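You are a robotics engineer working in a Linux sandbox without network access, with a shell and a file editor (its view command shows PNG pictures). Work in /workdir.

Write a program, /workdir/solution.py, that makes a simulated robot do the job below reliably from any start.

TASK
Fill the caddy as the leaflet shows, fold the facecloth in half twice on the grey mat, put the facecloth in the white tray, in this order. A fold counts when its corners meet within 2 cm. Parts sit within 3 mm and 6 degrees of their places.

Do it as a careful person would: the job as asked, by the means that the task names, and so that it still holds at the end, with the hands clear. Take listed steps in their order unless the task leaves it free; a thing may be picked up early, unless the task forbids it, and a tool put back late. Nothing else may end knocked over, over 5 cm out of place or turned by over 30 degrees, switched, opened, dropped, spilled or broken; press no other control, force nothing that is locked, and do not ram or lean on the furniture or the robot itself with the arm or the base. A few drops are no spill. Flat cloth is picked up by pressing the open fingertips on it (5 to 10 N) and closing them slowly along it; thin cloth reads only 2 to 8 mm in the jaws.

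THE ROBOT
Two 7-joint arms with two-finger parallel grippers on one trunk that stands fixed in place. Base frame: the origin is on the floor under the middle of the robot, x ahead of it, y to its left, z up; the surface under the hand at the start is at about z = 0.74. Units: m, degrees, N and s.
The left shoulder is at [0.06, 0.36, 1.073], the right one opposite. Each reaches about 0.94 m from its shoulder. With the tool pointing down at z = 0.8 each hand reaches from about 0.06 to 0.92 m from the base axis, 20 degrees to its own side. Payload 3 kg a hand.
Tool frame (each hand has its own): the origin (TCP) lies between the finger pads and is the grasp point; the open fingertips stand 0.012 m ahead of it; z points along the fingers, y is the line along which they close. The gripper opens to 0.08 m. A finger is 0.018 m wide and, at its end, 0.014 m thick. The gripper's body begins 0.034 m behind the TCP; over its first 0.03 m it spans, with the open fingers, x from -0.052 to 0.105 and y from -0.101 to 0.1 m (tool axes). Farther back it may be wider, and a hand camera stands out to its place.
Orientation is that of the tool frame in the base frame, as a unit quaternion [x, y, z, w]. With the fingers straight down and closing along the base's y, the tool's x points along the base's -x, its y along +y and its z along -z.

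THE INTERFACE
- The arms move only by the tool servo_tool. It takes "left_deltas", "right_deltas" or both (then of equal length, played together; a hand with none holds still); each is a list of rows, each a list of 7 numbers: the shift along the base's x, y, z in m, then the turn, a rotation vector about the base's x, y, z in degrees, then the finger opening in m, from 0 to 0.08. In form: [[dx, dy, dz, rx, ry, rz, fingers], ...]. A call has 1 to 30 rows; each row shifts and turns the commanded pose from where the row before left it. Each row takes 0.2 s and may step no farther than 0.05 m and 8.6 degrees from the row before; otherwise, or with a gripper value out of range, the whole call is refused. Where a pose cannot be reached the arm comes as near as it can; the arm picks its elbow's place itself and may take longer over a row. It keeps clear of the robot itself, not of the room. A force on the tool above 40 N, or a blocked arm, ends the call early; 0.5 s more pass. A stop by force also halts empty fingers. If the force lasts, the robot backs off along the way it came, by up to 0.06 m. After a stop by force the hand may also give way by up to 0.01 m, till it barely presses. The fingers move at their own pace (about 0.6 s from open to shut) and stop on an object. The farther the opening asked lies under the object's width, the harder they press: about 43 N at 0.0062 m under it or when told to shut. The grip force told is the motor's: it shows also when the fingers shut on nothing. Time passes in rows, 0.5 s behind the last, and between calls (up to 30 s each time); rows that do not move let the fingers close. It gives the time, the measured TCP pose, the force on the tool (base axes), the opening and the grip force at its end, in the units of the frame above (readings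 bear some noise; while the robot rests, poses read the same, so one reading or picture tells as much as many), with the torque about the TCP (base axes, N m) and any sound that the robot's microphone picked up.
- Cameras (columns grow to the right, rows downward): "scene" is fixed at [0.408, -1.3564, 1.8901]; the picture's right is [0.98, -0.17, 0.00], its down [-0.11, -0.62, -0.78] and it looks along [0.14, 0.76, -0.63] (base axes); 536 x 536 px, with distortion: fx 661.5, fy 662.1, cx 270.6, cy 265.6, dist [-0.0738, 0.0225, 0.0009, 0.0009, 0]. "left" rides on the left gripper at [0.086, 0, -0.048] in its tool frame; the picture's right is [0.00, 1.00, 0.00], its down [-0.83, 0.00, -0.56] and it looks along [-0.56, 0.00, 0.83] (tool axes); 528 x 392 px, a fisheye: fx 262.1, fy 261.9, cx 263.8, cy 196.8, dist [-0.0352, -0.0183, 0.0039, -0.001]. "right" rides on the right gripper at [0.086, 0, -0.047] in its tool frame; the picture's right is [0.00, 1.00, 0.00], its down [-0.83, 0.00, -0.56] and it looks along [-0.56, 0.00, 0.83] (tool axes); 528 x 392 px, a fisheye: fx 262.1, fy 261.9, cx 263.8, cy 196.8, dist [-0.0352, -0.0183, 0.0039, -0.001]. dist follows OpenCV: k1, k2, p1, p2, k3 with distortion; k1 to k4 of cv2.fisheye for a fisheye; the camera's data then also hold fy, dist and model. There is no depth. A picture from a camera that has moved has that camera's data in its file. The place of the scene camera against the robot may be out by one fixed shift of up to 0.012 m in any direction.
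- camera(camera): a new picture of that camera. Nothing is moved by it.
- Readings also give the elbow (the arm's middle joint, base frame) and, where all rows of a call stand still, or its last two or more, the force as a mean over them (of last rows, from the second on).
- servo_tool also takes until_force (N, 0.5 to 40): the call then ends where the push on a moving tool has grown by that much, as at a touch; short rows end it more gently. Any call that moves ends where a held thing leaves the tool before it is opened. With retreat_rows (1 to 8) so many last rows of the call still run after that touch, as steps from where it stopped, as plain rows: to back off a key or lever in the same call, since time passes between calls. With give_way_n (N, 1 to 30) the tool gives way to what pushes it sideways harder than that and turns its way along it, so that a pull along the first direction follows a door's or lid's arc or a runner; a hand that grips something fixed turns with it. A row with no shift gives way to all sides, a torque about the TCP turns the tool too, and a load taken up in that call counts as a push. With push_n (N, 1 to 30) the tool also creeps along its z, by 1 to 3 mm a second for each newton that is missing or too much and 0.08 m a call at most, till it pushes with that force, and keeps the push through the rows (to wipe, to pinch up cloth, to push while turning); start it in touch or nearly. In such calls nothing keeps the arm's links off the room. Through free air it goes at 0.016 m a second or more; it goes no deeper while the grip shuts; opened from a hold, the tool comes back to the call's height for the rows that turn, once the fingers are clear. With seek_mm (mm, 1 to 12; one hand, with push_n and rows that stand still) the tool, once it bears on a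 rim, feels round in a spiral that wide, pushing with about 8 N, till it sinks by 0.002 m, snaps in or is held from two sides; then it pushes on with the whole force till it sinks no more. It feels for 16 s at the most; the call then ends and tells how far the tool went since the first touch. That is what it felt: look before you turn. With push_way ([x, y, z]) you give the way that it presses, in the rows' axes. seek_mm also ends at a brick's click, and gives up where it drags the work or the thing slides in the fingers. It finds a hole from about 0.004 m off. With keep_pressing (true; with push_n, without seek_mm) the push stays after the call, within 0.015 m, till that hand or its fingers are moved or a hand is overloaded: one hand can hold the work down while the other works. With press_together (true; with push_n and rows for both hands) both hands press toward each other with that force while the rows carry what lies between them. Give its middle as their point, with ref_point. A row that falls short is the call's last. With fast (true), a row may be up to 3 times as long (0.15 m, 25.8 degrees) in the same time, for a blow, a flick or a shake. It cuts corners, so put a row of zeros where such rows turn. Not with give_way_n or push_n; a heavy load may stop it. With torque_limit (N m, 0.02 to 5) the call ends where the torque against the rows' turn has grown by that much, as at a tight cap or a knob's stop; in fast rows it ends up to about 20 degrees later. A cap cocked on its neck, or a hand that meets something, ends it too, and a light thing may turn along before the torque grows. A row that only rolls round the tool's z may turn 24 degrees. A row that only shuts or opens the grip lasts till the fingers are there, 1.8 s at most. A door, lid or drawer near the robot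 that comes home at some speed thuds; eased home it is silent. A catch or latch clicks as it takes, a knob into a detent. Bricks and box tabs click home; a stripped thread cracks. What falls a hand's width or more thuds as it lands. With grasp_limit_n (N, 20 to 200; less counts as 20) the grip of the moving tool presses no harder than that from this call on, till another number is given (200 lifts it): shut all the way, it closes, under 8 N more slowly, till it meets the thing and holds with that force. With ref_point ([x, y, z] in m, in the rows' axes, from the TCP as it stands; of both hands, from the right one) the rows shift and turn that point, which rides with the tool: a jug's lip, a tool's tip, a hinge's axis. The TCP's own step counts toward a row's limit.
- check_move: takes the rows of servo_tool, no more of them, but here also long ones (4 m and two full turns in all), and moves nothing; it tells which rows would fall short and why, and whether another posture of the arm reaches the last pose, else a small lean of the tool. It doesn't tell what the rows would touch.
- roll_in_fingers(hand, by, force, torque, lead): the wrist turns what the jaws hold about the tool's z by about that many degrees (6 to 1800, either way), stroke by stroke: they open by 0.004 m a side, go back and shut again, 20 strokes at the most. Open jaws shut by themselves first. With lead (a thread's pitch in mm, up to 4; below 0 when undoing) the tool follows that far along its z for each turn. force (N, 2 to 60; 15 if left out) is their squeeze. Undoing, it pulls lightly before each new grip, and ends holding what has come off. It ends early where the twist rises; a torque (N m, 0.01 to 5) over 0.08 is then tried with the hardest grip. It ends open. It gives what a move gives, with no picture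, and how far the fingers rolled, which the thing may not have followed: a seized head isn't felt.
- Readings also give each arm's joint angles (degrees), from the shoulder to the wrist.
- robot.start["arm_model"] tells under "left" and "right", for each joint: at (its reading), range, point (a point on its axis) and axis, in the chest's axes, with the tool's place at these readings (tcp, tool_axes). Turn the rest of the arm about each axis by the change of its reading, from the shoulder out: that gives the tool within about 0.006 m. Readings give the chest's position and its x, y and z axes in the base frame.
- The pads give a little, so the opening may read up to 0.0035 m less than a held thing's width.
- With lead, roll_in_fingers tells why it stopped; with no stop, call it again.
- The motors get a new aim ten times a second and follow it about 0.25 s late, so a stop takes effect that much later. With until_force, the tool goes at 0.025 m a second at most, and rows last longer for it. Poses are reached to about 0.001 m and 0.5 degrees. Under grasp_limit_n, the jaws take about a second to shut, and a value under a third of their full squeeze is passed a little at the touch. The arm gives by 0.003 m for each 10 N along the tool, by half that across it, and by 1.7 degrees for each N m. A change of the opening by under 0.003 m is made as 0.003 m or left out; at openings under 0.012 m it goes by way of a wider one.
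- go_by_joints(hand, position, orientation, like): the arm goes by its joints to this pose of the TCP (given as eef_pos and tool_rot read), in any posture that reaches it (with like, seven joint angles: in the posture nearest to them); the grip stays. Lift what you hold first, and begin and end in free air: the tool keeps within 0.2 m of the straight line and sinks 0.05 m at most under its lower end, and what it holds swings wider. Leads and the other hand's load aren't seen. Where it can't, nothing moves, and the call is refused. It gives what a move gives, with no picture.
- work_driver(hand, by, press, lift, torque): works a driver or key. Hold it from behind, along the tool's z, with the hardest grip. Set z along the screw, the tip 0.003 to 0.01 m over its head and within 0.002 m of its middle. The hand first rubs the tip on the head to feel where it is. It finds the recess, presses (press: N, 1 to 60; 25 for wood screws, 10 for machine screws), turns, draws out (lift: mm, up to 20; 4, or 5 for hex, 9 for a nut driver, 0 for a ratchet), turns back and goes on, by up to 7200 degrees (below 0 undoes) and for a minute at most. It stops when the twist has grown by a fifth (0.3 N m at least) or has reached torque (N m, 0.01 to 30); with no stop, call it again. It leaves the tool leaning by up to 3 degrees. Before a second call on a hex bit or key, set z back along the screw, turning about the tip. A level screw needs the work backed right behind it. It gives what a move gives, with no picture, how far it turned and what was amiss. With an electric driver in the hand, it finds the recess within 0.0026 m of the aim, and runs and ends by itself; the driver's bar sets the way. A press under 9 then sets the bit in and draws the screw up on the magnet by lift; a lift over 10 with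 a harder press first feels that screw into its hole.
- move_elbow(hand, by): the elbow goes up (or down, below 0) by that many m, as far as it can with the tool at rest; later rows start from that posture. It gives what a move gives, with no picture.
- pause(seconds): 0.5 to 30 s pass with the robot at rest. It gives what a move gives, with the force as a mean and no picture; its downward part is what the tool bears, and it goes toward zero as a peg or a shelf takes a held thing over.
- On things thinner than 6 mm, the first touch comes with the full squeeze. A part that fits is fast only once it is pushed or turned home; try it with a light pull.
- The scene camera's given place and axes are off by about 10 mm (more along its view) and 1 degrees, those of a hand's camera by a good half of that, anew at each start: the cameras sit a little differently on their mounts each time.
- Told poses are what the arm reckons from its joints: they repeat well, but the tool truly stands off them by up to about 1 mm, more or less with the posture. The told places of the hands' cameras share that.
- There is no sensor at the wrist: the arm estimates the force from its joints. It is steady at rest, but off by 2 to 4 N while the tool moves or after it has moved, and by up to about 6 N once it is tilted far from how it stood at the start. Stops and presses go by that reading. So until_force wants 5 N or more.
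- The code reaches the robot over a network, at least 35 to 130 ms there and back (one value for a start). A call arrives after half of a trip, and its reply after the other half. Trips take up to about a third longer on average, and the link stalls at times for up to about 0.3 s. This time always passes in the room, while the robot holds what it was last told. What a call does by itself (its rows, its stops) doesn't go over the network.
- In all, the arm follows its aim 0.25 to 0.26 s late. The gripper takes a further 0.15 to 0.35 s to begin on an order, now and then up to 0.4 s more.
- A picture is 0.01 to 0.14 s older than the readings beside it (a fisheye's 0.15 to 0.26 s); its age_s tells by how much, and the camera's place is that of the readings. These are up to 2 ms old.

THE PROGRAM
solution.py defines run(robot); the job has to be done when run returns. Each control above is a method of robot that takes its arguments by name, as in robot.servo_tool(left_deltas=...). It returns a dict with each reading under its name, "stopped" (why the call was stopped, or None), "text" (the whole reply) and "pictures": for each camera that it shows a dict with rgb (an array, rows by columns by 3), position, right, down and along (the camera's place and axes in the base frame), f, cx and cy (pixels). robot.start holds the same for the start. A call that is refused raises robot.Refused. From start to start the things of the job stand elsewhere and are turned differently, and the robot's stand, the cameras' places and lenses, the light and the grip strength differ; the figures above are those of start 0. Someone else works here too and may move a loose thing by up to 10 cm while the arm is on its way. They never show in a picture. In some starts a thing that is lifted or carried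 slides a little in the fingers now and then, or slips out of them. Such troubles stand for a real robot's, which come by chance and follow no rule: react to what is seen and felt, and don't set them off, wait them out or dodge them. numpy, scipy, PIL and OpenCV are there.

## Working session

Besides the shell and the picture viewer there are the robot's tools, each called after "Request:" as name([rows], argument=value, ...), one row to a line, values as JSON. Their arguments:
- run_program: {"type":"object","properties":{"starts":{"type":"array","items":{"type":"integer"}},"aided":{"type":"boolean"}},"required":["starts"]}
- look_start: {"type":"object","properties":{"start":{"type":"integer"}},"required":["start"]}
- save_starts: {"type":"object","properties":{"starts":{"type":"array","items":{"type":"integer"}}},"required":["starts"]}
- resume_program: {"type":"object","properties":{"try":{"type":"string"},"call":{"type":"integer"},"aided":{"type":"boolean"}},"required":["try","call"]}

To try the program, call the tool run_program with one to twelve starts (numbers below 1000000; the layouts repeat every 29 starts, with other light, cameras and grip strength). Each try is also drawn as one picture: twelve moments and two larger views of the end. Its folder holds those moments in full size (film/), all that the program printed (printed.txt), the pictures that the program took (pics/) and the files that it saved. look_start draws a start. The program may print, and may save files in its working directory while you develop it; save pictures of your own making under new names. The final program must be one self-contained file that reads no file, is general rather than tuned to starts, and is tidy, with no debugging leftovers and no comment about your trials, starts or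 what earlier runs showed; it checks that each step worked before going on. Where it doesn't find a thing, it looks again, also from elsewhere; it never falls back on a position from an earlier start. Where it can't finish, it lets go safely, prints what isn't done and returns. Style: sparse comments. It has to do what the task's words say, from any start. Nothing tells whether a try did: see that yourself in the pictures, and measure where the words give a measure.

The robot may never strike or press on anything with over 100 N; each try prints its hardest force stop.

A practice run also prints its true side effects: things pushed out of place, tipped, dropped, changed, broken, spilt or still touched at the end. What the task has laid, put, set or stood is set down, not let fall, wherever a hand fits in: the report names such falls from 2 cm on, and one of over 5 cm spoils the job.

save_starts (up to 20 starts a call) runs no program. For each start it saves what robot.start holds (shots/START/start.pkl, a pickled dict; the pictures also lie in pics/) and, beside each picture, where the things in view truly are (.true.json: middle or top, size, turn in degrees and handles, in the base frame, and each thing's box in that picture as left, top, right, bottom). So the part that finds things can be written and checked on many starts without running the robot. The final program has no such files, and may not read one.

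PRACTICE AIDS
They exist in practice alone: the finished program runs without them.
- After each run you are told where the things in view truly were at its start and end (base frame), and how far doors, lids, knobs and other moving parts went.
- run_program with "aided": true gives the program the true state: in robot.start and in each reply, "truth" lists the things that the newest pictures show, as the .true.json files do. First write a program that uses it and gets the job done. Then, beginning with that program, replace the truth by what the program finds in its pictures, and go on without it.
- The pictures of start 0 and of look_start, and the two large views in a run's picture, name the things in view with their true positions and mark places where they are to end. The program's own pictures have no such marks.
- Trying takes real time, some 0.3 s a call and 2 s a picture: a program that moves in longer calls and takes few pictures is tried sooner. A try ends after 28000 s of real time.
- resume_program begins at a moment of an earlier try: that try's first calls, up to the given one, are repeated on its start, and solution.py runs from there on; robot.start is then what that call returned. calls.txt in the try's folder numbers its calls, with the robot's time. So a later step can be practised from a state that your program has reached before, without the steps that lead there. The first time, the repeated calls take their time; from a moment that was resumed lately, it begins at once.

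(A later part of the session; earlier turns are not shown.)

```bash
cd /workdir; python3 sd.py 81
```

```text
177 sx:.03 L6 R14,-3 [c c0 8,-18 c3 7,4 op4.2 g42] [o c0 11,-14 c3 -1,2 op4.0 g42] ==(0,8)(14,-2)(7,-11) M20 t87
     [c 9 -2 -11|-102 op13.5] [e 3 3 -9|-56] [l 11 -1 -8|-82] ==(6,8)(16,-5)(11,-11) M19 t83
179 sx:.03,zr:.845 L1 R10,-3 [c c0 6,-15 c3 6,3 op6.9 g10] [o c0 14,-17 c3 -1,3 op4.5 g26] ==(7,14)(10,-3)(7,-9) M23 t91
     [c 14 -2 -8|-104 op14.7] [e 5 3 -6|-44] [l 12 -3 -7|-82] ==(5,10)(8,-5)(6,-10) M19 t81
181 sx:.03,zr:.87,rs:.06 L2 R16,-3 [c c0 9,-16 c3 11,2 op6.3 g17] [o c0 18,-5 c3 2,5 op4.2 g40] ==(6,22)(15,-2)(7,-10) M32 t85
     [c 19 -3 -10|-107 op12.9] [e 8 1 -13|-70] [l 20 -2 -9|-68] ==(2,15)(10,-4)(-1,-9) M24 t84
183 zr:.865,rs:.06 L0 R12,-2 [c c0 6,-15 c3 8,1 op6.5 g10] [o c0 5,-8 c3 -4,3 op4.6 g27] ==(4,1)(12,-3)(7,-12) M14 t82
     [c 4 -3 -13|-102 op14.4] [e 3 0 -12|-66] [l 11 0 -6|-88] ==(11,8)(13,-2)(10,-8) M16 t82
190 sx:.03,zr:.845 L5 R13,-3 [c c0 7,-16 c3 6,6 op8.0 g19] [o c0 7,-3 c3 -8,3 op5.0 g10] ==(4,26)(12,-2)(9,4) M29 t80
     [c 27 -1 8|-107 op15.7] [e 16 2 6|-61] [l 25 0 6|-81] ==(7,20)(15,-5)(12,2) M26 t81
193 sx:.03,zr:.87,rs:.06 L1 R17,-1 [c c0 5,-15 c3 9,2 op4.5 g37] [o c0 11,-20 c3 3,4 op4.2 g37] ==(11,8)(18,-1)(10,-10) M18 t81
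     [c 10 0 -9|-103 op13.4] [e 4 4 -9|-64] [l 2 3 -6|-72] ==(3,1)(16,0)(9,-11) M16 t86
198 zr:.865,rs:.06 L8 R13,-3 [c c0 8,-16 c3 8,4 op6.2 g6] [o c0 7,-12 c3 -5,5 op4.6 g28] ==(3,5)(13,-3)(13,-16) M23 t94
     [c 5 -4 -16|-99 op13.9] [e 5 -1 -14|-69] [l 16 3 -6|-93] ==(11,15)(16,2)(19,-7) M24 t86
199 sx:.03 L4 R13,-2 [c c0 6,-15 c3 8,3 op6.9 g21] [o c0 14,-11 c3 -4,3 op4.3 g42] ==(0,9)(13,-1)(6,-8) M18 t87
     [c 12 -2 -7|-102 op10.2] [e 14 7 2|-57] [l 25 2 4|-94] ==(4,23)(13,-2)(8,1) M27 t88
201 sx:.03,zr:.845 L3 R14,-3 [c c0 13,-16 c3 11,2 op4.6 g38] [o c0 8,-7 c3 2,5 op4.2 g38] ==(7,8)(13,-2)(10,-11) M19 t84
     [c 9 -1 -10|-102 op14.1] [e 7 0 -9|-70] [l 12 -2 -8|-84] ==(11,10)(15,-5)(12,-9) M19 t83
202 sx:.03,zr:.87,rs:.06 L1 R15,-2 [c c0 10,-17 c3 8,4 op6.3 g19] [o c0 14,2 c3 1,4 op4.4 g38] ==(10,5)(16,-2)(9,-14) M19 t80
     [c 6 -2 -13|-98 op14.3] [e -2 3 -15|-49] [l -7 -4 -17|-51] ==(-11,-7)(2,-3)(-5,-18) M19 t90
```

```bash
cd /workdir && ls && wc -l src/*.py && cat src/60_cloth.py
```

```text
__pycache__
ba.py
ba2.py
cam.py
col.py
corr0L.npy
crop.py
dev.py
ed.py
last.sh
mk.sh
mkx.py
mkx2.py
mont.py
pics
r1.py
r2.py
runs
sc.py
sd.py
shots
show.py
showm.py
sideview.py
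sm.py
sol_keep.py
solution.py
src
src_old1
src_old2
start0
sv.py
sv2.py
sv3.py
t.py
t1.py
t10.py
t11.py
t12.py
t13.py
t14.py
t15.py
t16.py
t17.py
t18.py
t19.py
t2.py
t20.py
t21.py
t22.py
t23.py
t24.py
t3.py
t30.py
t31.py
t32.py
t33.py
t34.py
t35.py
t4.py
t40.py
t5.py
t6.py
t7.py
t8.py
t9.py
tab.py
tail.py
tr.py
trace.py
tv.py
tv2.py
v
vw.py
x1.py
x10.py
x2.py
x3.py
x4.py
x5.py
x6.py
x7.py
x8.py
x9.py
xb2.py
xbase.py
xc.py
xcloth.py
xkey.py
xo.py
xs.py
xs0.py
  148 src/10_shapes.py
  219 src/20_vision.py
  114 src/25_search.py
  121 src/30_arms.py
  103 src/40_plan.py
  184 src/45_bench.py
  259 src/50_caddy.py
   63 src/55_outline.py
  299 src/60_cloth.py
    8 src/90_run.py
 1518 total


# By the number of folds: the size of the cloth's outline and the heights of its corners.
CLOTH = {0: ((0.284, 0.301), (0.744, 0.744, 0.744, 0.744)),
         1: ((0.148, 0.303), (0.748, 0.748, 0.748, 0.746)),
         2: ((0.15, 0.16), (0.755, 0.753, 0.753, 0.755))}
AHEAD = heading(0)
PRESS = {'push_way': [0, 0, -1]}
TOW = 0.815
V = dict(sy=0.01, bl=0.003, br=0.003, bite=0.026, short=0.036, ddx=0.004, uf=10, dx=0.035, tl=15, zend=0.774, lean=-12, te=0.04, zr=0.815, rs=0.045, sb=0.042, sz=0.765, sx=0.0)


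def towing(p, course, most=35):
    """The right hand's pose as it leads the cloth, leaning towards its shoulder as far as the reach demands."""
    q, inward = leaning(attitude(course + 90), heading(course), V['lean']), unit((shoulder('right') - p)[:2])
    extra = next((lean for lean in range(most) if spare_reach('right', p, leaning(q, inward, lean)) > 0.004), most)
    return p, leaning(q, inward, extra), None


class Folder:
    """Folds the facecloth and lays it in the tray."""

    def __init__(self, bench):
        self.bench, self.arms = bench, bench.arms
        self.centre, self.folds, self.course = bench.mat.p[:2], 0, 90

    def outline(self):
        """Look down on the cloth, from more sides if need be, and tell from its size how often it is folded."""
        views = []
        for yaw in (0, 60, -60, 0):
            height, back = (0.93, 0.01) if self.folds and len(views) != 1 else (1.0, 0.066)
            views.append(self.bench.view_from('right', at(self.centre - heading(yaw) * back, height), yaw))
            rough = rough_patch(views, self.centre, 0.747)
            if not rough:
                continue
            self.centre = rough.middle
            self.folds = min(CLOTH, key=lambda folds: abs(np.log(rough.size.prod() / np.prod(CLOTH[folds][0]))))
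            patch, count = traced_patch(rough, views, CLOTH[self.folds][1])
            if count == 4:
                trace('outline', self.folds, np.round(patch.corners * 1000, 1).tolist(), patch.size * 1000, patch.yaw)
                truth_cloth(self.folds)
                return patch
        raise Trouble('the facecloth was not found')

    def look_again(self, patch, hands):
        """The outline as the hands see it from close by; raises if the cloth has been moved."""
        near, count = traced_patch(patch, [self.arms.look(hand) for hand in hands], CLOTH[self.folds][1])
        trace('near', count, np.round((near.corners - patch.corners) * 1000, 1).tolist())
        if not any(0 < shift < 0.012 for shift in np.linalg.norm(near.corners - patch.corners, axis=1)):
            raise Trouble('the facecloth has moved')
        return near

    def hover(self, poses, opening):
        arms = self.arms
        arms.travel({hand: [(at(arms.aim[hand][0], max(arms.aim[hand][0][2], CRUISE)), None, None),
                            (at(p, CRUISE), q, opening), (p, None, None)] for hand, (p, q) in poses.items()},
                    rest=2, grasp_limit_n=200)

    def press(self, places, force):
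        """Set the open fingertips on the cloth."""
        self.arms.travel({hand: [(p + 0.02 * UP, None, None)] for hand, p in places.items()})
        self.arms.travel({hand: [(p, None, None)] for hand, p in places.items()}, step=0.01)
        self.arms.move(dict.fromkeys(places, [(None, None, None)] * 6), push_n=force, **PRESS)

    def pinch(self, places, force):
        """Press on the cloth and gather it between the fingers."""
        self.press(places, force)
        closing = [(None, None, opening) for opening in np.linspace(self.arms.asked['right'], 0, 11)[1:]]
        self.arms.move(dict.fromkeys(places, closing), rest=3, push_n=force, **PRESS)
        self.arms.move(dict.fromkeys(places, [(None, None, 0)]), rest=2)

    def unpinch(self, hands, width):
        """Spread the gathered cloth flat again and lift the hands off it."""
        arms = self.arms
        arms.move(dict.fromkeys(hands, [(None, None, 0)] * 4), push_n=V['uf'], **PRESS)
        opening = [(None, None, opening) for opening in np.linspace(0.025, width + 0.004, 9)]
        arms.move(dict.fromkeys(hands, opening), rest=3, push_n=V['uf'], **PRESS)
        arms.move({hand: [(arms.aim[hand][0] + 0.07 * UP, None, None)] for hand in hands}, step=0.015)

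    def holds(self, hands, least):
        trace('holds', [self.arms.opening(hand) for hand in hands])
        return all(self.arms.opening(hand) > least for hand in hands)

    def is_crowded(self, patch):
        """Whether the sides of the flat cloth are too near other things, or too far off, for both hands."""
        others = self.bench.others()
        sides = np.vstack([np.linspace(*patch.corners[pair], 20) for pair in ([0, 3], [1, 2])])
        hands = [attitude(patch.yaw + 90 * SIDE[hand]).apply(hand_points(0.055))
                 + at(patch.ends[hand] - SIDE[hand] * 0.018 * patch.left, 0.755) for hand in HANDS]
        return (gap(np.c_[sides, np.full(len(sides), 0.745)], others).min() < 0.005
                or gap(np.vstack(hands), others).min() < 0.012
                or min(spare_reach(hand, at(patch.ends[hand], 0.755), attitude()) for hand in HANDS) < 0.01)

    def drag(self, hand, start, end, yaw, turn, opening):
        """Press the fingertips on the flat cloth and draw it along."""
        self.hover({hand: (at(start, 0.85), attitude(yaw))}, opening)
        self.press({hand: at(start, 0.766)}, 8)
        self.arms.go(hand, at(end, self.arms.aim[hand][0][2]), attitude(yaw + turn), step=0.005, push_n=8, **PRESS)
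        self.arms.shift(hand, 0.07 * UP, step=0.015)

    def arrange(self, patch):
        """Give the flat cloth room, or draw a ruck out of one of its sides; gives whether there was any need."""
        if self.is_crowded(patch):
            self.centre = self.bench.mat.p[:2] + (0, -0.005)
            self.drag('right', patch.middle, self.centre, patch.yaw, -patch.yaw, 0.07)
            return True
        for hand, corner, side in zip(HANDS, patch.corners, patch.sides[::2]):
            missing = CLOTH[0][0][0] - side
            if missing > 0.005:
                start = corner + 0.045 * patch.ahead - 0.025 * SIDE[hand] * patch.left
                self.bench.park('right' if hand == 'left' else 'left')
                self.drag(hand, start, start - (missing + 0.004) * patch.ahead, patch.yaw + 90 * SIDE[hand], 0, 0.02)
                return True
        return False

    def first_fold(self, patch):
        """Lift the cloth by the middles of its sides, so that it hangs in two, and lay it down toward the robot."""
        arms, mat = self.arms, self.bench.mat

        def grips(patch):
            return {hand: patch.ends[hand] - SIDE[hand] * 0.018 * patch.left + beyond * patch.ahead
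                    for hand, beyond in zip(HANDS, (V['bl'], V['br']))}

        for hand in HANDS[::-1]:
            p = grips(patch)[hand] + 0.04 * SIDE[hand] * patch.left
            self.hover({hand: (at(p, 0.9), attitude(patch.yaw + 90 * SIDE[hand]))}, 0.055)
        self.hover({hand: (at(p, 0.82), None) for hand, p in grips(patch).items()}, 0.055)
        places = grips(self.look_again(patch, HANDS))
        self.pinch({hand: at(p, 0.766) for hand, p in places.items()}, 9)
        if not self.holds(HANDS, 0.002):
            self.unpinch(HANDS, 0.055)
            raise Trouble('the facecloth was missed')
        arms.travel({hand: [(at(p - SIDE[hand] * 0.003 * patch.left, 0.9), None, None)] for hand, p in places.items()},
                    step=0.012)
        half = np.linalg.norm(places['left'] - places['right']) / 2 - 0.003

        def laying(hand, share):
            p = mat.p[:2] + (0.137 * share - 0.15, V['sy'] + SIDE[hand] * half)
            q = leaning(attitude(90 * SIDE[hand]), -AHEAD, max(0, 15 - 19 * share))
            return at(p, 0.772 + 0.1195 * share), q, None

        arms.travel({hand: [laying(hand, 1)] for hand in HANDS}, step=0.015, rest=3)
        arms.travel({hand: [laying(hand, share) for share in np.linspace(1, 0, 9)[1:]] for hand in HANDS},
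                    step=0.012, rest=2)
        arms.move(dict.fromkeys(HANDS, [(None, None, 0.035)]), rest=2)
        arms.move({hand: [(arms.aim[hand][0] + (-0.02, 0, 0.06), None, None)] for hand in HANDS}, step=0.015)
        self.centre, self.folds = mat.p[:2] + (-0.045, 0.01), 1

    def scoop(self, hand, patch, place, q, openings):
        """Set one finger on the cloth and the other beyond its edge, and close so that the first stays in place."""
        arms, start = self.arms, place(openings[0])
        self.hover({hand: (start + 0.08 * UP, q)}, openings[0])
        self.look_again(patch, [hand])
        arms.travel({hand: [(start + 0.03 * UP, None, None)]})
        arms.go(hand, start, step=0.006, rest=2)
        arms.move({hand: [(place(now), None, then) for now, then in zip([*openings, 0], [*openings[1:], 0, 0])]}, rest=3)
        arms.go(hand, opening=0, rest=1)
        peek(self, hand, 'clamp', patch.yaw)

    def second_fold(self, patch):
        """Take the left end by its edge and turn it over onto the right end."""
        arms, left, bite = self.arms, patch.left, V['bite']
        edge = patch.ends['left'] + V['dx'] * patch.ahead
        end = patch.ends['right'] + V['short'] * left + (V['dx'] + V['ddx']) * patch.ahead
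        openings = np.arange(bite + 0.006, 0.011, -0.004)

        def scooping(opening):
            half = max(opening, 0.008) / 2
            return at(edge + left * (half + 0.0025 - bite), 0.75 + 0.122 * half)

        def turning_over(angle, pitch):
            start = scooping(0)[:2]
            z = 0.758 + (V['zend'] - 0.758) * angle / np.pi + 0.1 * np.sin(angle)
            lean = 7 - (7 + V['tl']) * np.clip((angle - 0.17) / 2.27, 0, 1)
            q = leaning(attitude(patch.yaw, pitch), left, lean)
            return at(start + (end - start) * (1 - np.cos(angle)) / 2, z), q, None

        def spare(hand, pitch):
            first, last = turning_over(0, pitch), turning_over(np.pi, pitch)
            return min(spare_reach(hand, scooping(openings[0]), first[1]), spare_reach(hand, *last[:2]), 0.006)

        hand, pitch = max(((hand, pitch) for pitch in range(0, 16, 3) for hand in HANDS[::-1]), key=lambda way: spare(*way))
        trace('scoop', hand, pitch, spare(hand, pitch))
        arc = [turning_over(angle, pitch) for angle in np.radians([5, *range(15, 151, 15), 162, 172, 180])]
        if hand == 'left':
            self.bench.park('right')
        self.scoop(hand, patch, scooping, arc[0][1], openings)
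        arms.move({hand: arc[:2]}, step=0.02, rest=1)
        if not self.holds([hand], 0.004):
            arms.move({hand: [arc[0], (None, None, 0.045)]}, step=0.01, rest=3)
            raise Trouble('the end of the facecloth was missed')
        arms.travel({hand: arc[2:]}, step=0.02, rest=2)
        peek(self, hand, 'over', patch.yaw)
        arms.go(hand, opening=0.035, rest=3)
        arms.shift(hand, at(-0.03 * left, 0.04), step=0.012)
        self.centre, self.folds, self.course = patch.middle - 0.075 * left, 2, patch.yaw + 90

    def way_to_tray(self):
        """Poses that lead the trailing cloth round to a wall of the tray, and those that lead it in."""
        tray = self.bench.tray

        def way(final):
            course, along, poses = self.course, heading(final), []
            centre = tray.p[:2] + V['sx'] * heading(final - 90)
            lacking = -spare_reach('right', *towing(at(centre + V['te'] * along, 0.77), final, 0)[:2])
            centre += unit((shoulder('right') - tray.p)[:2]) * np.clip(lacking + 0.005, 0, 0.012)
            cloth = self.arms.aim['right'][0][:2] - 0.042 * heading(course)
            for _ in range(150):
                poses.append(towing(at(cloth + 0.042 * heading(course), TOW), course))
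                before = (centre - cloth) @ along
                turn = wrap(bearing(centre - along * min(before - 0.05, 0.16) - cloth) + 60) - 60 - course
                if before < 0.04 or (before < 0.15 and abs(turn) < 30):
                    break
                course += np.clip(turn, -6, 6)
                cloth = cloth + heading(course) * (0.008 if abs(turn) < 6 else 0.004)
            inside = [towing(at(centre + (V['te'] - short) * along, z), final)
                      for short, z in ((0.1, V['zr']), (V['rs'], V['zr']), (0.01, 0.782), (0, 0.77))]
            return poses, inside, abs(final - course) + 0.3 * len(poses) + 2000 * max(0, lacking)

        finals = [final for final in wrap(tray.yaw, 90) + np.arange(-180, 1, 90) if -140 < final < 10]
        return min(map(way, finals), key=lambda found: found[2])[:2]

    def into_tray(self, patch):
        """Take all layers at the second fold and draw the cloth over the rim: hung up, its layers would slide apart."""
        arms, bench = self.arms, self.bench
        bench.track_tray([bench.view_from('right', at(bench.tray.p + (-0.06, 0.03, 0), 0.95))])
        self.course += wrap(patch.yaw - self.course, 90)
        ahead = heading(self.course)
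        edge = max((patch.corners + np.roll(patch.corners, 1, axis=0)) / 2, key=lambda middle: middle @ ahead)
        edge = edge + V['sx'] * heading(self.course - 90)

        def scooping(opening):
            half = max(opening, 0.016) / 2
            return at(edge + ahead * (half - V['sb']), V['sz'] - 0.242 * half)

        self.scoop('right', patch, scooping, leaning(attitude(self.course + 90), ahead, 14), np.arange(V['sb'] + 0.013, 0.02, -0.004))
        if not self.holds(['right'], 0.009):
            arms.go('right', scooping(0.055), opening=0.055, rest=3)
            raise Trouble('not all layers of the facecloth were caught')
        for _ in range(3):
            (outside, inside), aimed = self.way_to_tray(), bench.tray.p
            trace('way', len(outside), [(round(yaw_of('right', q)), round(np.degrees(np.arccos(min(1, -q.apply(UP)[2]))))) for _, q, _ in outside[-1:] + inside[::3]])
            try:
                arms.travel({'right': outside}, step=0.012, rest=1)
            finally:
                self.centre = arms.aim['right'][0][:2]
                self.course = yaw_of('right', arms.aim['right'][1]) - 90
            bench.track_tray([arms.look('right')])
            trace('tray', (bench.tray.p - aimed) * 1000, bench.tray.support)
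            if np.linalg.norm(bench.tray.p - aimed) < 0.01:
                break
        self.centre = bench.tray.p[:2]
        peek(self, 'right', 'entry', self.course - 90, False)
        arms.travel({'right': inside}, step=0.008)
        peek(self, 'right', 'laid', yaw_of('right', inside[-1][1]) - 180)
        arms.go('right', opening=0.04, rest=4)
        arms.shift('right', at(0.005 * heading(self.course), 0.05), step=0.01)

    def let_go(self):
        """Lay down what the hands still hold, in the tray or on the mat."""
        arms, bench = self.arms, self.bench
        holding = [hand for hand in HANDS if arms.asked[hand] == 0]
        for hand in holding:
            p = arms.aim[hand][0]
            if np.linalg.norm((p - bench.tray.p)[:2]) > 0.06 and abs(p - bench.mat.p)[:2].max() > 0.17:
                arms.move({hand: [(at(p, 0.96), None, None), (at(bench.mat.p, 0.96), attitude(), None)]}, step=0.02)
        if holding:
            arms.move({hand: [(at(arms.aim[hand][0], 0.77), None, None)] for hand in holding}, step=0.005, until_force=7)
            arms.move(dict.fromkeys(holding, [(None, None, 0.05)]), rest=3)

    def is_in_tray(self):
        tray = self.bench.tray
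        if np.linalg.norm(self.centre - tray.p[:2]) > 0.05:
            return False
        views = [self.bench.view_from('right', at(tray.p[:2] - 0.02 * heading(yaw), 0.93), yaw) for yaw in (0, 50)]
        patch = rough_patch(views, tray.p, 0.755)
        self.bench.track_tray(views)
        trace('outline', 2, np.round(patch.corners * 1000, 1).tolist(), patch.size * 1000, patch.yaw, 'IN', (patch.middle - tray.p[:2]) * 1000, tray.yaw)
        truth_cloth(2)
        return bool(patch) and np.linalg.norm(patch.middle - tray.p[:2]) < 0.03

    def fold_and_stow(self):
        bench = self.bench
        for attempt in range(12):
            bench.park('left')
            if self.arms.is_twisted('right'):
                bench.park('right')
            if self.is_in_tray():
                return
            patch = self.outline()
            if abs(patch.sides - np.tile(CLOTH[self.folds][0], 2)).max() > 0.03:
                raise Trouble('the facecloth does not lie neatly')
            try:
                if self.folds or attempt > 4 or not self.arrange(patch):
                    (self.first_fold, self.second_fold, self.into_tray)[self.folds](patch)
            except Trouble as trouble:
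                trace('TROUBLE', trouble)
                self.let_go()
        raise Trouble('the facecloth could not be taken')
```

```bash
cd /workdir && cat src/90_run.py mk.sh tail.py mkx2.py sd.py ed.py
```

```text
def run(robot):
    bench = Bench(Arms(robot))
    bench.survey()
    Filler(bench).fill()
    Folder(bench).fold_and_stow()
    bench.park('right')
#!/bin/sh
cd /workdir; cat src/*.py "$@" tail.py > solution.py; python3 -m py_compile solution.py


import pickle, inspect, traceback
np.set_printoptions(precision=1,suppress=True,linewidth=200)
_LOG=[]; _T=[0.0]; _B=[None]
def trace(*a):
    with open('out.txt','a') as f: print(f'{_T[0]:.1f}',*[round(float(x),3) if isinstance(x,(float,np.floating)) else x for x in a],file=f)
class _Spy:
    def __init__(s,r): s.r=r; s.start=r.start; s.st=r.start; s.n=0
    def __getattr__(s,name):
        def call(**k):
            a=getattr(s.r,name)(**k); s.n+=1; st=[f.function for f in inspect.stack(0)[1:8]]
            who=next((f for f in st if f not in('look','move','go','travel','shift','view_from','views_round','<listcomp>','<dictcomp>')),'')
            if name=='camera':
                b=_B[0]; fr=[f.frame.f_locals for f in inspect.stack(0)[1:8]]; th=next((f['thing'].name for f in fr if isinstance(f.get('thing'),Thing)),'')
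                _LOG.append(dict(tag=who,thing=th,n=s.n,cam=k['camera'],pic=a['pictures'][k['camera']],st={u:v for u,v in s.st.items() if u not in('pictures','truth')},truth=a.get('truth'),
                   eye={h:(e.error,e.table) for h,e in b.arms.eyes.items()},things={n:(t.p,t.q.as_quat()) for n,t in b.things.items() if n in b.found},hold=None))
                with open('log.pkl','ab') as f: pickle.dump(_LOG[-1],f)
                trace('  pic',len(_LOG)-1,'call',s.n,who,th)
            elif 'time' in a:
                s.st=a; _T[0]=a['time']
                if name!='servo_tool' or a['stopped'] and 'until_force' not in k or 'push_n' in k:
                    trace('  call',s.n,who,*[f"{h[0]} {a[h+'_eef_pos']} F{a[h+'_contact_force']} op{a[h+'_opening']} g{a[h+'_grip_force']}" for h in HANDS if h+'_deltas' in k],(a['stopped'] or '')[:60])
            return a
        return call
_init=Bench.__init__
def _i(s,*a): _B[0]=s; _init(s,*a)
Bench.__init__=_i
_run=run
def run(robot):
    try: _run(_Spy(robot))
    except Exception: trace(traceback.format_exc()); print(traceback.format_exc()[-90:])
# usage: mk({start: overrides}) ; the start is recognised by the order of tray place and a hash-free key (scene picture mean)
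import os,pickle,numpy as np
from tab import truth as truth0
HOOK='''

def truth_cloth(tag):
    t=[t for t in _LOG[-1]['truth'] or [] if t['name']=='facecloth']
    if not t: return
    t=t[0]; c=np.array(t['own_corners'])[:,:2]
    trace('##',tag,np.round(c*1000).astype(int).tolist(),'top',t['top_z'],t['lies_open'])
def peek(F,hand,tag,yaw,look=True):
    if look: F.arms.look(hand)
    t=[t for t in _LOG[-1]['truth'] or [] if t['name']=='facecloth']
    if not t: return
    t=t[0]; c=np.array(t['own_corners']); p,q=F.arms.pose(hand)
    trace('%%',tag,F.folds,np.round(spin(-yaw).apply(c-p)*1000).astype(int).tolist(),round(F.arms.opening(hand)*1000,1),F.arms.state[hand+'_grip_force'],F.arms.state[hand+'_contact_force'][2],len(_LOG)-1)
'''
def mk(variants, full=False, base=dict(sy=-0.02), extra=''):
    """variants: {layout: [dicts]} or list; picked by the try's folder name if it can be seen"""
    src=HOOK+'''
TAB=%r
_run0=run
def run(robot):
    V.update(%r)
    t=[t for t in robot.start.get('truth') or [] if t['name']=='tray']
    v=min(TAB.items(),key=lambda kv:np.hypot(*np.subtract(kv[0],t[0]['top'][:2])))[1] if t and TAB else {}
    V.update(v); trace('VAR',str(v).replace(' ','').replace("'",''))
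    if not %r: Filler.fill=lambda s: None
    _run0(robot)
'''%({tuple(truth0(s%29)['tray']['top'][:2]):v for s,v in variants.items()},base,full)+extra
    open('xc.py','w').write(src); os.system('./mk.sh xc.py')
import glob,sys,re,numpy as np
for r in sys.argv[1:]:
  for d in sorted(glob.glob(f'runs/{int(r):03d}_*'),key=lambda d:int(d.split('start')[1])):
    o=d.split('start')[1]; yaw=0
    for l in open(d+'/out.txt'):
        w=l.split()
        if len(w)<2: continue
        if w[1]=='VAR': o+=' '+w[2].replace('0.','.').strip('{}')
        if w[1]=='outline': P=np.array(eval(l[l.index('[['):l.index(']]')+2]))
        if w[1]=='%%':
            c=np.array(eval(l[l.index('[['):l.index(']]')+2])); m=c-c[1]
            if w[3]=='1': o+=' [%s c0 %d,%d c3 %d,%d op%s g%.0f]'%(w[2][0],*c[0,1:],*c[3,1:],w[-4],float(w[-3]))
            else: o+=' [%s %d %d %d|%d%s]'%(w[2][0],m[0,1],m[2,1],m[3,1],c[1,1],' op%s'%w[-4] if w[2]=='clamp' else '')
            last=w[2]
        if w[1]=='##' and w[2]!='0':
            c=np.array(eval(l[l.index('[['):l.index(']]')+2]))
            if w[2]=='1': o+=' L%d R%d,%d'%((c[3]-c[0])[0],*(c[2]-c[1]))
            else:
                k=np.argmin(np.linalg.norm(P-c.mean(0),axis=1)); e=P[k]-P[k-1]+P[(k+1)%4]-P[k-2]; a=np.arctan2(e[1],e[0]) if k!=2 else 0
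                R=np.array([[np.cos(a),-np.sin(a)],[np.sin(a),np.cos(a)]]); m=np.round((c-c[1])@R).astype(int)
                o+=' ==(%d,%d)(%d,%d)(%d,%d) M%.0f t%s'%(*m[0],*m[2],*m[3],max(np.linalg.norm(a-b) for a in c for b in c),w[-2][3:].ljust(2,'0'))+('\n    ' if k==2 else '')
        if (w[1]=='TROUBLE' and 'facecloth' in l) or 'Error' in l or 'Trouble:' in l or 'Refused' in l: o+=' !!'+l.strip()[-40:]
    print(o[:520])
def sub(f,a,b,n=1):
    f='/workdir/src/'+f; s=open(f).read(); assert s.count(a)>=1,(f,a); open(f,'w').write(s.replace(a,b) if n==0 else s.replace(a,b,n))
def between(f,a,b,new):
    f='/workdir/src/'+f; s=open(f).read(); i=s.index(a); j=s.index(b,i) if b else len(s); open(f,'w').write(s[:i]+new+s[j:])
```

```bash
cd /workdir && cat src/10_shapes.py src/20_vision.py
```

```text
"""Fill the manicure caddy, fold the facecloth twice on the mat and lay it in the tray."""
from typing import NamedTuple

import cv2
import numpy as np
from scipy.optimize import least_squares
from scipy.spatial.transform import Rotation as Rot

TABLE = 0.74
HANDS = ('left', 'right')
SIDE = {'left': 1, 'right': -1}
UP = np.array([0.0, 0.0, 1.0])

# Mean and spread of log(R/G), log(B/G) and log brightness, relative to the table top.
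COLOURS = {
    'pink': ((0.0, 0.0, -0.15), (0.04, 0.04, 0.45)),
    'white': ((-0.13, -0.03, 0.0), (0.04, 0.045, 0.45)),
    'grey': ((-0.19, 0.045, -0.6), (0.045, 0.04, 0.35)),
    'cloth': ((0.02, 0.33, -0.7), (0.05, 0.08, 0.45)),
    'violet': ((0.12, 0.56, -0.6), (0.07, 0.09, 0.6)),
    'blue': ((-0.48, 0.31, -0.55), (0.14, 0.08, 0.45)),
    'teal': ((-0.58, -0.05, -0.8), (0.16, 0.07, 0.6)),
    'wood': ((0.06, -0.39, -0.55), (0.05, 0.08, 0.5)),
    'yellow': ((0.04, -0.8, -0.6), (0.06, 0.2, 0.45)),
    'red': ((0.5, -0.39, -0.95), (0.08, 0.1, 0.45)),
    'amber': ((0.29, -0.28, -1.25), (0.08, 0.16, 0.35)),
    'black': ((-0.1, -0.03, -1.8), (0.12, 0.1, 0.4)),
}

# Pockets in the caddy's frame: u, v, size, depth (mm).
POCKETS = {
    'bottle': (-85, 32, 30.7, 12), 'jar': (-22, 30, 50.8, 12), 'block': (40, 32, (25.8, 25.8), 16),
    'tub': (88, 32, 36.7, 12), 'bowl': (-75, -34, 46.4, 9), 'dropper': (-10, -36, 25.7, 12),
    'brush': (62, -34, (70.9, 25), 6),
}

# Convex pieces from the foot up: surface, z0, z1, size and, if it tapers, size at z1 (mm; a pair is a box).
SHAPES = {
    'bottle': [('blue', 1.1, 18.5, 29.9), ('white', 18.5, 45.3, 29.9), ('blue', 45.3, 55.4, 29.9),
               ('blue', 55.4, 62.6, 29.9, 19.2), ('white', 62.6, 83.6, 19.2), ('white', 83.6, 85.5, 19.2, 16)],
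    'jar': [('glass', 0.2, 49.7, 49.7), ('cotton', 3, 31.7, 41.1), ('light', 31.7, 31.7, 41.1)],
    'block': [('violet', 0.8, 84.1, (25, 25)), ('top', 84.1, 84.1, (25, 25))],
    'tub': [('yellow', 0.7, 15.4, 36), ('white', 15.4, 37.4, 36.6), ('yellow', 37.4, 39.8, 36),
            ('white', 39.8, 50.6, 37.2), ('top', 50.6, 50.6, 37.2)],
    'bowl': [('glaze', 2.9, 14.3, 44.8), ('glaze', 14.3, 33.5, 44.8, 56), ('teal', 33.5, 33.5, 56),
             ('top', 35.5, 35.5, 52.3)],
    'dropper': [('amber', 2.3, 15.1, 25.3), ('label', 15.1, 35.1, 25.3), ('amber', 35.1, 43.8, 25.5, 15.5),
                ('black', 43.8, 53.6, 15.5), ('black', 53.6, 68.3, 9.4)],
    'brush': [('red', 0.5, 12.3, (69.7, 23.4)), ('tufts', 12.3, 24, (64, 19))],
    'lid': [('wood', 0, 6.9, 43), ('wood', 6.9, 12.7, 51.8), ('top', 12.7, 12.7, 51.8), ('wood', 12.7, 25.7, 13.9),
            ('top', 25.7, 25.7, 13.9)],
    'caddy': [('wood', 1.8, 23.1, (235.2, 134.7))]
    + [('dark', 23.1, 23.1, size, size, (u, v)) for u, v, size, _ in POCKETS.values()],
    'mat': [('grey', 0, 0, (339.4, 359.1, 15))],
    'tray': [('white', 0, 28, (197, 197, 12), (200, 200, 12))],
}


def unit(v):
    return np.asarray(v, float) / np.linalg.norm(v)


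def at(p, z):
    return np.array([p[0], p[1], z])


def spin(degrees):
    return Rot.from_euler('z', degrees, degrees=True)


def heading(degrees):
    return np.array([np.cos(np.radians(degrees)), np.sin(np.radians(degrees))])


def bearing(v):
    return np.degrees(np.arctan2(v[1], v[0]))


def wrap(angle, period=360):
    return (angle + period / 2) % period - period / 2


def section(size):
    """Outline of a circle, a box or a box with rounded corners, in mm."""
    if np.isscalar(size):
        return heading(np.arange(0, 360, 7.5)).T * size / 2
    radius = size[2] if len(size) > 2 else 0
    half = np.array(size[:2]) / 2 - radius
    arcs = [half * sign + radius * heading(90 * k + np.linspace(0, 90, 5 if radius else 1)).T
            for k, sign in enumerate([(1, 1), (-1, 1), (-1, -1), (1, -1)])]
    return np.vstack(arcs)


class Piece:
    def __init__(self, surface, z0, z1, size0, size1=None, middle=(0, 0)):
        self.surface = surface
        self.rings = np.array([np.c_[section(s) + middle, np.full(len(section(s)), z)]
                               for s, z in ((size0, z0), (size1 or size0, z1))]) / 1000


class Thing:
    """A rigid thing: its pieces, the middle of its foot, its attitude and how deep it is sunk in a pocket."""

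    def __init__(self, name, p=(0, 0, TABLE), q=None, sunk=0.0):
        self.name, self.sunk = name, sunk
        self.pieces = [Piece(*row) for row in SHAPES[name]]
        self.p = np.array(p, float)
        self.q = Rot.identity() if q is None else q
        self.corners = np.vstack([piece.rings.reshape(-1, 3) for piece in self.pieces])
        self.height = self.corners[:, 2].max()
        self.radius = np.hypot(*self.corners[:, :2].T).max()
        size = SHAPES[name][0][3]
        self.period = 0 if np.isscalar(size) else 90 if size[0] == size[1] else 180
        self.support = 0.0

    def world(self, points):
        return points @ self.q.as_matrix().T + self.p

    def copy(self):
        return Thing(self.name, self.p, self.q, self.sunk)

    def exposed(self, piece):
        """The corners of a piece above the pocket's rim, with more points along long edges, which a lens bends."""
        rings = np.maximum(piece.rings, [-1, -1, self.sunk])
        following = np.roll(rings, -1, axis=1)
        count = int(np.linalg.norm(following - rings, axis=2).max() / 0.015) + 1
        return np.vstack([(rings + (following - rings) * k / count).reshape(-1, 3) for k in range(count)])

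    def points(self):
        return self.world(self.corners)

    def place(self, middle, q):
        self.p, self.q = middle - q.apply(UP) * self.height / 2, q

    def take_pose(self, other):
        self.p, self.q, self.sunk, self.support = other.p, other.q, other.sunk, other.support

    @property
    def middle(self):
        return self.p + self.q.apply(UP) * self.height / 2

    @property
    def yaw(self):
        return bearing(self.q.apply([1, 0, 0]))

    @property
    def tilt(self):
        return np.degrees(np.arccos(np.clip(self.q.apply(UP)[2], -1, 1)))


# How far a fit may move a thing: shifts (m) along and turns (degrees) about three axes.
ON_TABLE = (0.02, 0.02, 0, 0, 0, 15)
FREE = (0.01, 0.01, 0.01, 15, 15, 15)


def log_colour(rgb):
    logs = np.log(rgb + 4)
    return np.stack([logs[..., 0] - logs[..., 1], logs[..., 2] - logs[..., 1], logs.mean(-1)], -1)


def sample(image, uv, how=cv2.INTER_LINEAR):
    flat = uv.reshape(-1, 2).astype(np.float32)
    count = len(flat)
    maps = np.resize(flat, (-(-max(count, 1) // 1024), 1024, 2))
    out = cv2.remap(image, maps, None, how)
    return out.reshape(-1, *image.shape[2:])[:count].reshape(uv.shape[:-1] + image.shape[2:])


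def box_corners(x, y, z):
    return np.array([[a, b, c] for a in x for b in y for c in z], float)


def finger_corners(opening, side):
    half = opening / 2
    tip = box_corners((-0.012, 0.012), (half - 0.001, half + 0.016), (-0.01, 0.013))
    root = box_corners((-0.013, 0.013), (half + 0.004, half + 0.028), (-0.034, -0.008))
    return np.vstack([tip, root]) * [1, side, 1]


class Eye:
    """A hand camera: the error of its mount and the colour in which it sees the table."""

    def __init__(self):
        self.error = np.zeros(6)
        self.table = None

    def set(self, error, views):
        self.error = np.array(error, float)
        for view in views:
            view.aim()


class View:
    """One fisheye picture."""

    def __init__(self, picture, eye, tool, opening):
        self.picture, self.eye, self.tool, self.opening = picture, eye, tool, opening
        self.rgb = picture['rgb'].astype(np.float32)
        left, _, right = np.linalg.svd(np.array([picture[k] for k in ('right', 'down', 'along')]).T)
        self.told_axes = left @ right
        self.aim()
        if eye.table is None:
            eye.table = self.table_colour()
        colour = log_colour(cv2.GaussianBlur(self.rgb, (0, 0), 0.7)) - eye.table
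        odds = {name: np.exp(-0.5 * (((colour - mean) / spread) ** 2).sum(-1).clip(0, 60)).astype(np.float32)
                for name, (mean, spread) in COLOURS.items()}
        total = sum(odds.values()) + 1e-6
        self.share = {name: value / total for name, value in odds.items()}
        self.share.update(dict.fromkeys(('light', 'tufts', 'dark'), self.share['white']))
        self.share['grey'] += self.share['white']

    def aim(self):
        self.axes = self.told_axes @ Rot.from_rotvec(self.eye.error[3:]).as_matrix()
        self.p = np.array(self.picture['position']) + self.told_axes @ self.eye.error[:3]
        self.known_clear = None

    def project(self, points):
        q = (points - self.p) @ self.axes
        k = self.picture['dist']
        r = np.hypot(q[..., 0], q[..., 1]) + 1e-12
        t = np.minimum(np.arctan2(r, q[..., 2]), 1.6)
        t2 = t * t
        scale = t * (1 + t2 * (k[0] + t2 * (k[1] + t2 * (k[2] + t2 * k[3])))) / r
        return np.stack([self.picture['f'] * scale * q[..., 0] + self.picture['cx'],
                         self.picture['fy'] * scale * q[..., 1] + self.picture['cy']], -1)

    def table_colour(self):
        x, y = np.meshgrid(np.arange(0.56, 0.88, 0.004), np.arange(-0.3, 0.3, 0.004) + self.p[1])
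        rgb = sample(cv2.GaussianBlur(self.rgb, (0, 0), 1.5), self.project(np.stack([x, y, 0 * x + TABLE], -1)))
        colour = log_colour(rgb.reshape(-1, 3))
        reddish = (colour[:, 0] > 0.07) & (abs(colour[:, 1]) < 0.16) & (colour[:, 2] > 4.3)
        return np.median(colour[reddish] if reddish.any() else colour, 0)

    def fill(self, canvas, points, value):
        hull = cv2.convexHull(self.project(points).astype(np.float32))
        cv2.fillConvexPoly(canvas, np.round(hull * 16).astype(np.int32), value, shift=4)

    @property
    def clear(self):
        if self.known_clear is None:
            self.known_clear = self.clear_part()
        return self.known_clear

    def clear_part(self):
        """Pixels within the lens that the gripper doesn't hide."""
        rows, columns = np.indices(self.rgb.shape[:2])
        inside = np.hypot(columns - self.picture['cx'], rows - self.picture['cy']) < 0.95 * self.picture['f']
        clear = (inside & (rows > 2) & (rows < 0.88 * len(rows))).astype(np.uint8)
        for side in (1, -1):
            self.fill(clear, self.tool[0] + self.tool[1].apply(finger_corners(self.opening, side)), 0)
        return clear

    def paint(self, things):
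        """Number of the piece seen at each pixel, and the list of pieces with their things."""
        canvas = np.zeros(self.clear.shape, np.uint8)
        pieces = [(None, None)]
        for thing in sorted(things, key=lambda t: (t.radius < 0.1, -np.linalg.norm((t.p - self.p)[:2]))):
            for piece in thing.pieces:
                self.fill(canvas, thing.world(thing.exposed(piece)), len(pieces))
                pieces.append((thing, piece))
        return canvas, pieces

    def shows(self, thing, others):
        """Whether most of a thing would be in sight."""
        canvas, pieces = self.paint([thing, *others])
        seen = np.array([owner is thing for owner, _ in pieces])[canvas] & (self.clear > 0)
        return seen.sum() > max(0.8 * (self.paint([thing])[0] > 0).sum(), 300)

    def contour(self, thing, piece):
        """Points along the outline of a piece: in its own frame, in the picture, and their outward normals."""
        points = thing.exposed(piece)
        uv = self.project(thing.world(points))
        corners = points[cv2.convexHull(uv.astype(np.float32), returnPoints=False)[:, 0]]
        corners = np.vstack([corners, corners[:1]])
        outline = self.project(thing.world(corners))
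        along = np.r_[0, np.cumsum(np.linalg.norm(np.diff(outline, axis=0), axis=1))]
        steps = np.arange(1, along[-1] - 1, max(3, along[-1] / 150))
        before, local, after = (np.stack([np.interp(steps + d, along, c) for c in corners.T], -1) for d in (-1, 0, 1))
        a, b, c = (self.project(thing.world(points)) for points in (before, local, after))
        length = np.linalg.norm(c - a, axis=1)
        normal = (c - a)[:, ::-1] * [1, -1] / (length[:, None] + 1e-9)
        smooth = length > 0.95 * (np.linalg.norm(b - a, axis=1) + np.linalg.norm(c - b, axis=1))
        return local[smooth], b[smooth], normal[smooth]

    def edges(self, thing, scene, reach):
        """Edges found near the outline of a thing: its points, where they are seen, normals, number sought."""
        canvas, pieces = scene
        surfaces = np.array([piece.surface if piece else '' for _, piece in pieces])
        found, sought = [], 0
        for number, (owner, piece) in enumerate(pieces):
            if owner is not thing or piece.surface in ('tufts', 'cotton') or (
                    reach > 3 and piece.surface not in self.share):
                continue
            local, uv, normal = self.contour(thing, piece)
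            inner, outer = (sample(canvas, uv + d * normal, cv2.INTER_NEAREST) for d in (-1.5, 2))
            keep = (inner == number) & (outer != number)
            keep &= (surfaces[outer] != piece.surface) | ((reach <= 3) & (outer < number - 1))
            for d in (-3, 3):
                keep &= sample(self.clear, uv + d * normal, cv2.INTER_NEAREST) > 0
            if keep.any():
                local, uv, normal = local[keep], uv[keep], normal[keep]
                offset, good = self.step_along(uv, normal, piece.surface, reach)
                found.append(np.c_[local, uv + normal * offset[:, None], normal][good])
                sought += len(uv)
        found = np.vstack(found) if found else np.zeros((0, 7))
        return found[:, :3], found[:, 3:5], found[:, 5:7], sought

    def step_along(self, uv, normal, surface, reach):
        """Distance along each normal to an edge, and whether it is a clear one. From afar, colours tell which."""
        s = np.arange(-reach - 4, reach + 4.1, 0.5)
        lines = uv[:, None] + normal[:, None] * s[:, None]
        across = normal[:, None, ::-1] * [1, -1]
        rgb = sum(sample(self.rgb, lines + d * across, cv2.INTER_CUBIC) for d in (-1, 0, 1)) / 3
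        slope = np.linalg.norm(rgb[:, 5:-9] - rgb[:, 9:-5], axis=-1) / np.sqrt(rgb[:, 7:-7].mean(-1).clip(0) + 20)
        merit = slope[:, 1:-1] * (slope[:, 1:-1] >= slope[:, :-2]) * (slope[:, 1:-1] >= slope[:, 2:])
        if reach > 3 and surface == 'dark':
            level = np.log(rgb.mean(-1).clip(1))
            merit *= (level[:, 11:-5] - level[:, 5:-11] > 0.08) * sample(self.share['wood'], lines[:, 13:-3])
        elif reach > 3:
            level = sample(self.share[surface], lines)
            merit *= level[:, 3:-13] - level[:, 13:-3] > 0.4
        rows = np.arange(len(uv))
        best = (merit * (1 - 0.5 * (s[8:-8] / reach) ** 2)).argmax(1)
        a, b, c = (slope[rows, best + d] for d in (0, 1, 2))
        return s[best + 8] + 0.25 * (a - c) / np.minimum(a - 2 * b + c, -1e-6), merit[rows, best] > 0.6


def support(thing, views, others=()):
    """The share of a thing's visible outline that lies on edges."""
    hits = sought = 0
    for view in views:
        pixels = np.clip(0.18 / np.linalg.norm(thing.middle - view.p), 1, 2)
        local, uv, normal, count = view.edges(thing, view.paint([thing, *others]), 2 if pixels < 1.3 else 3)
        hits += (abs(((view.project(thing.world(local)) - uv) * normal).sum(1)) < pixels).sum()
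        sought += count
    return hits / max(sought, 25)


def fit(thing, views, slack, reaches=(6, 3, 2), others=(), eye=None, axes=Rot.identity()):
    """Move a thing (and an eye's mount) until its outline lies on the edges seen."""
    scale = np.r_[slack[:3], np.radians(slack[3:]), np.repeat([0.01, 0.015], 3) * (eye is not None)]
    free = np.flatnonzero(scale)
    middle, q, mount = thing.middle, thing.q, eye.error if eye else None

    def apply(x):
        change = np.zeros(12)
        change[free] = x * scale[free]
        thing.place(middle + axes.apply(change[:3]), Rot.from_rotvec(axes.apply(change[3:6])) * q)
        if eye:
            eye.set(mount + change[6:], views)

    def residuals(x):
        apply(x)
        return np.concatenate([((view.project(thing.world(local)) - uv) * normal).sum(1)
                               for view, (local, uv, normal, _) in zip(views, matches)] + [x])

    def slopes(x):
        here = residuals(x)
        return np.stack([(residuals(x + d) - here) / 1e-4 for d in np.eye(len(x)) * 1e-4], 1)

    x = np.zeros(len(free))
    for reach in reaches:
        matches = [view.edges(thing, view.paint([thing, *others]), reach) for view in views]
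        x = least_squares(residuals, x, slopes, loss='cauchy', f_scale=reach / 4, xtol=1e-3, ftol=1e-4, max_nfev=15).x
        apply(x)
    thing.support = support(thing, views, others)
    return thing.support
```

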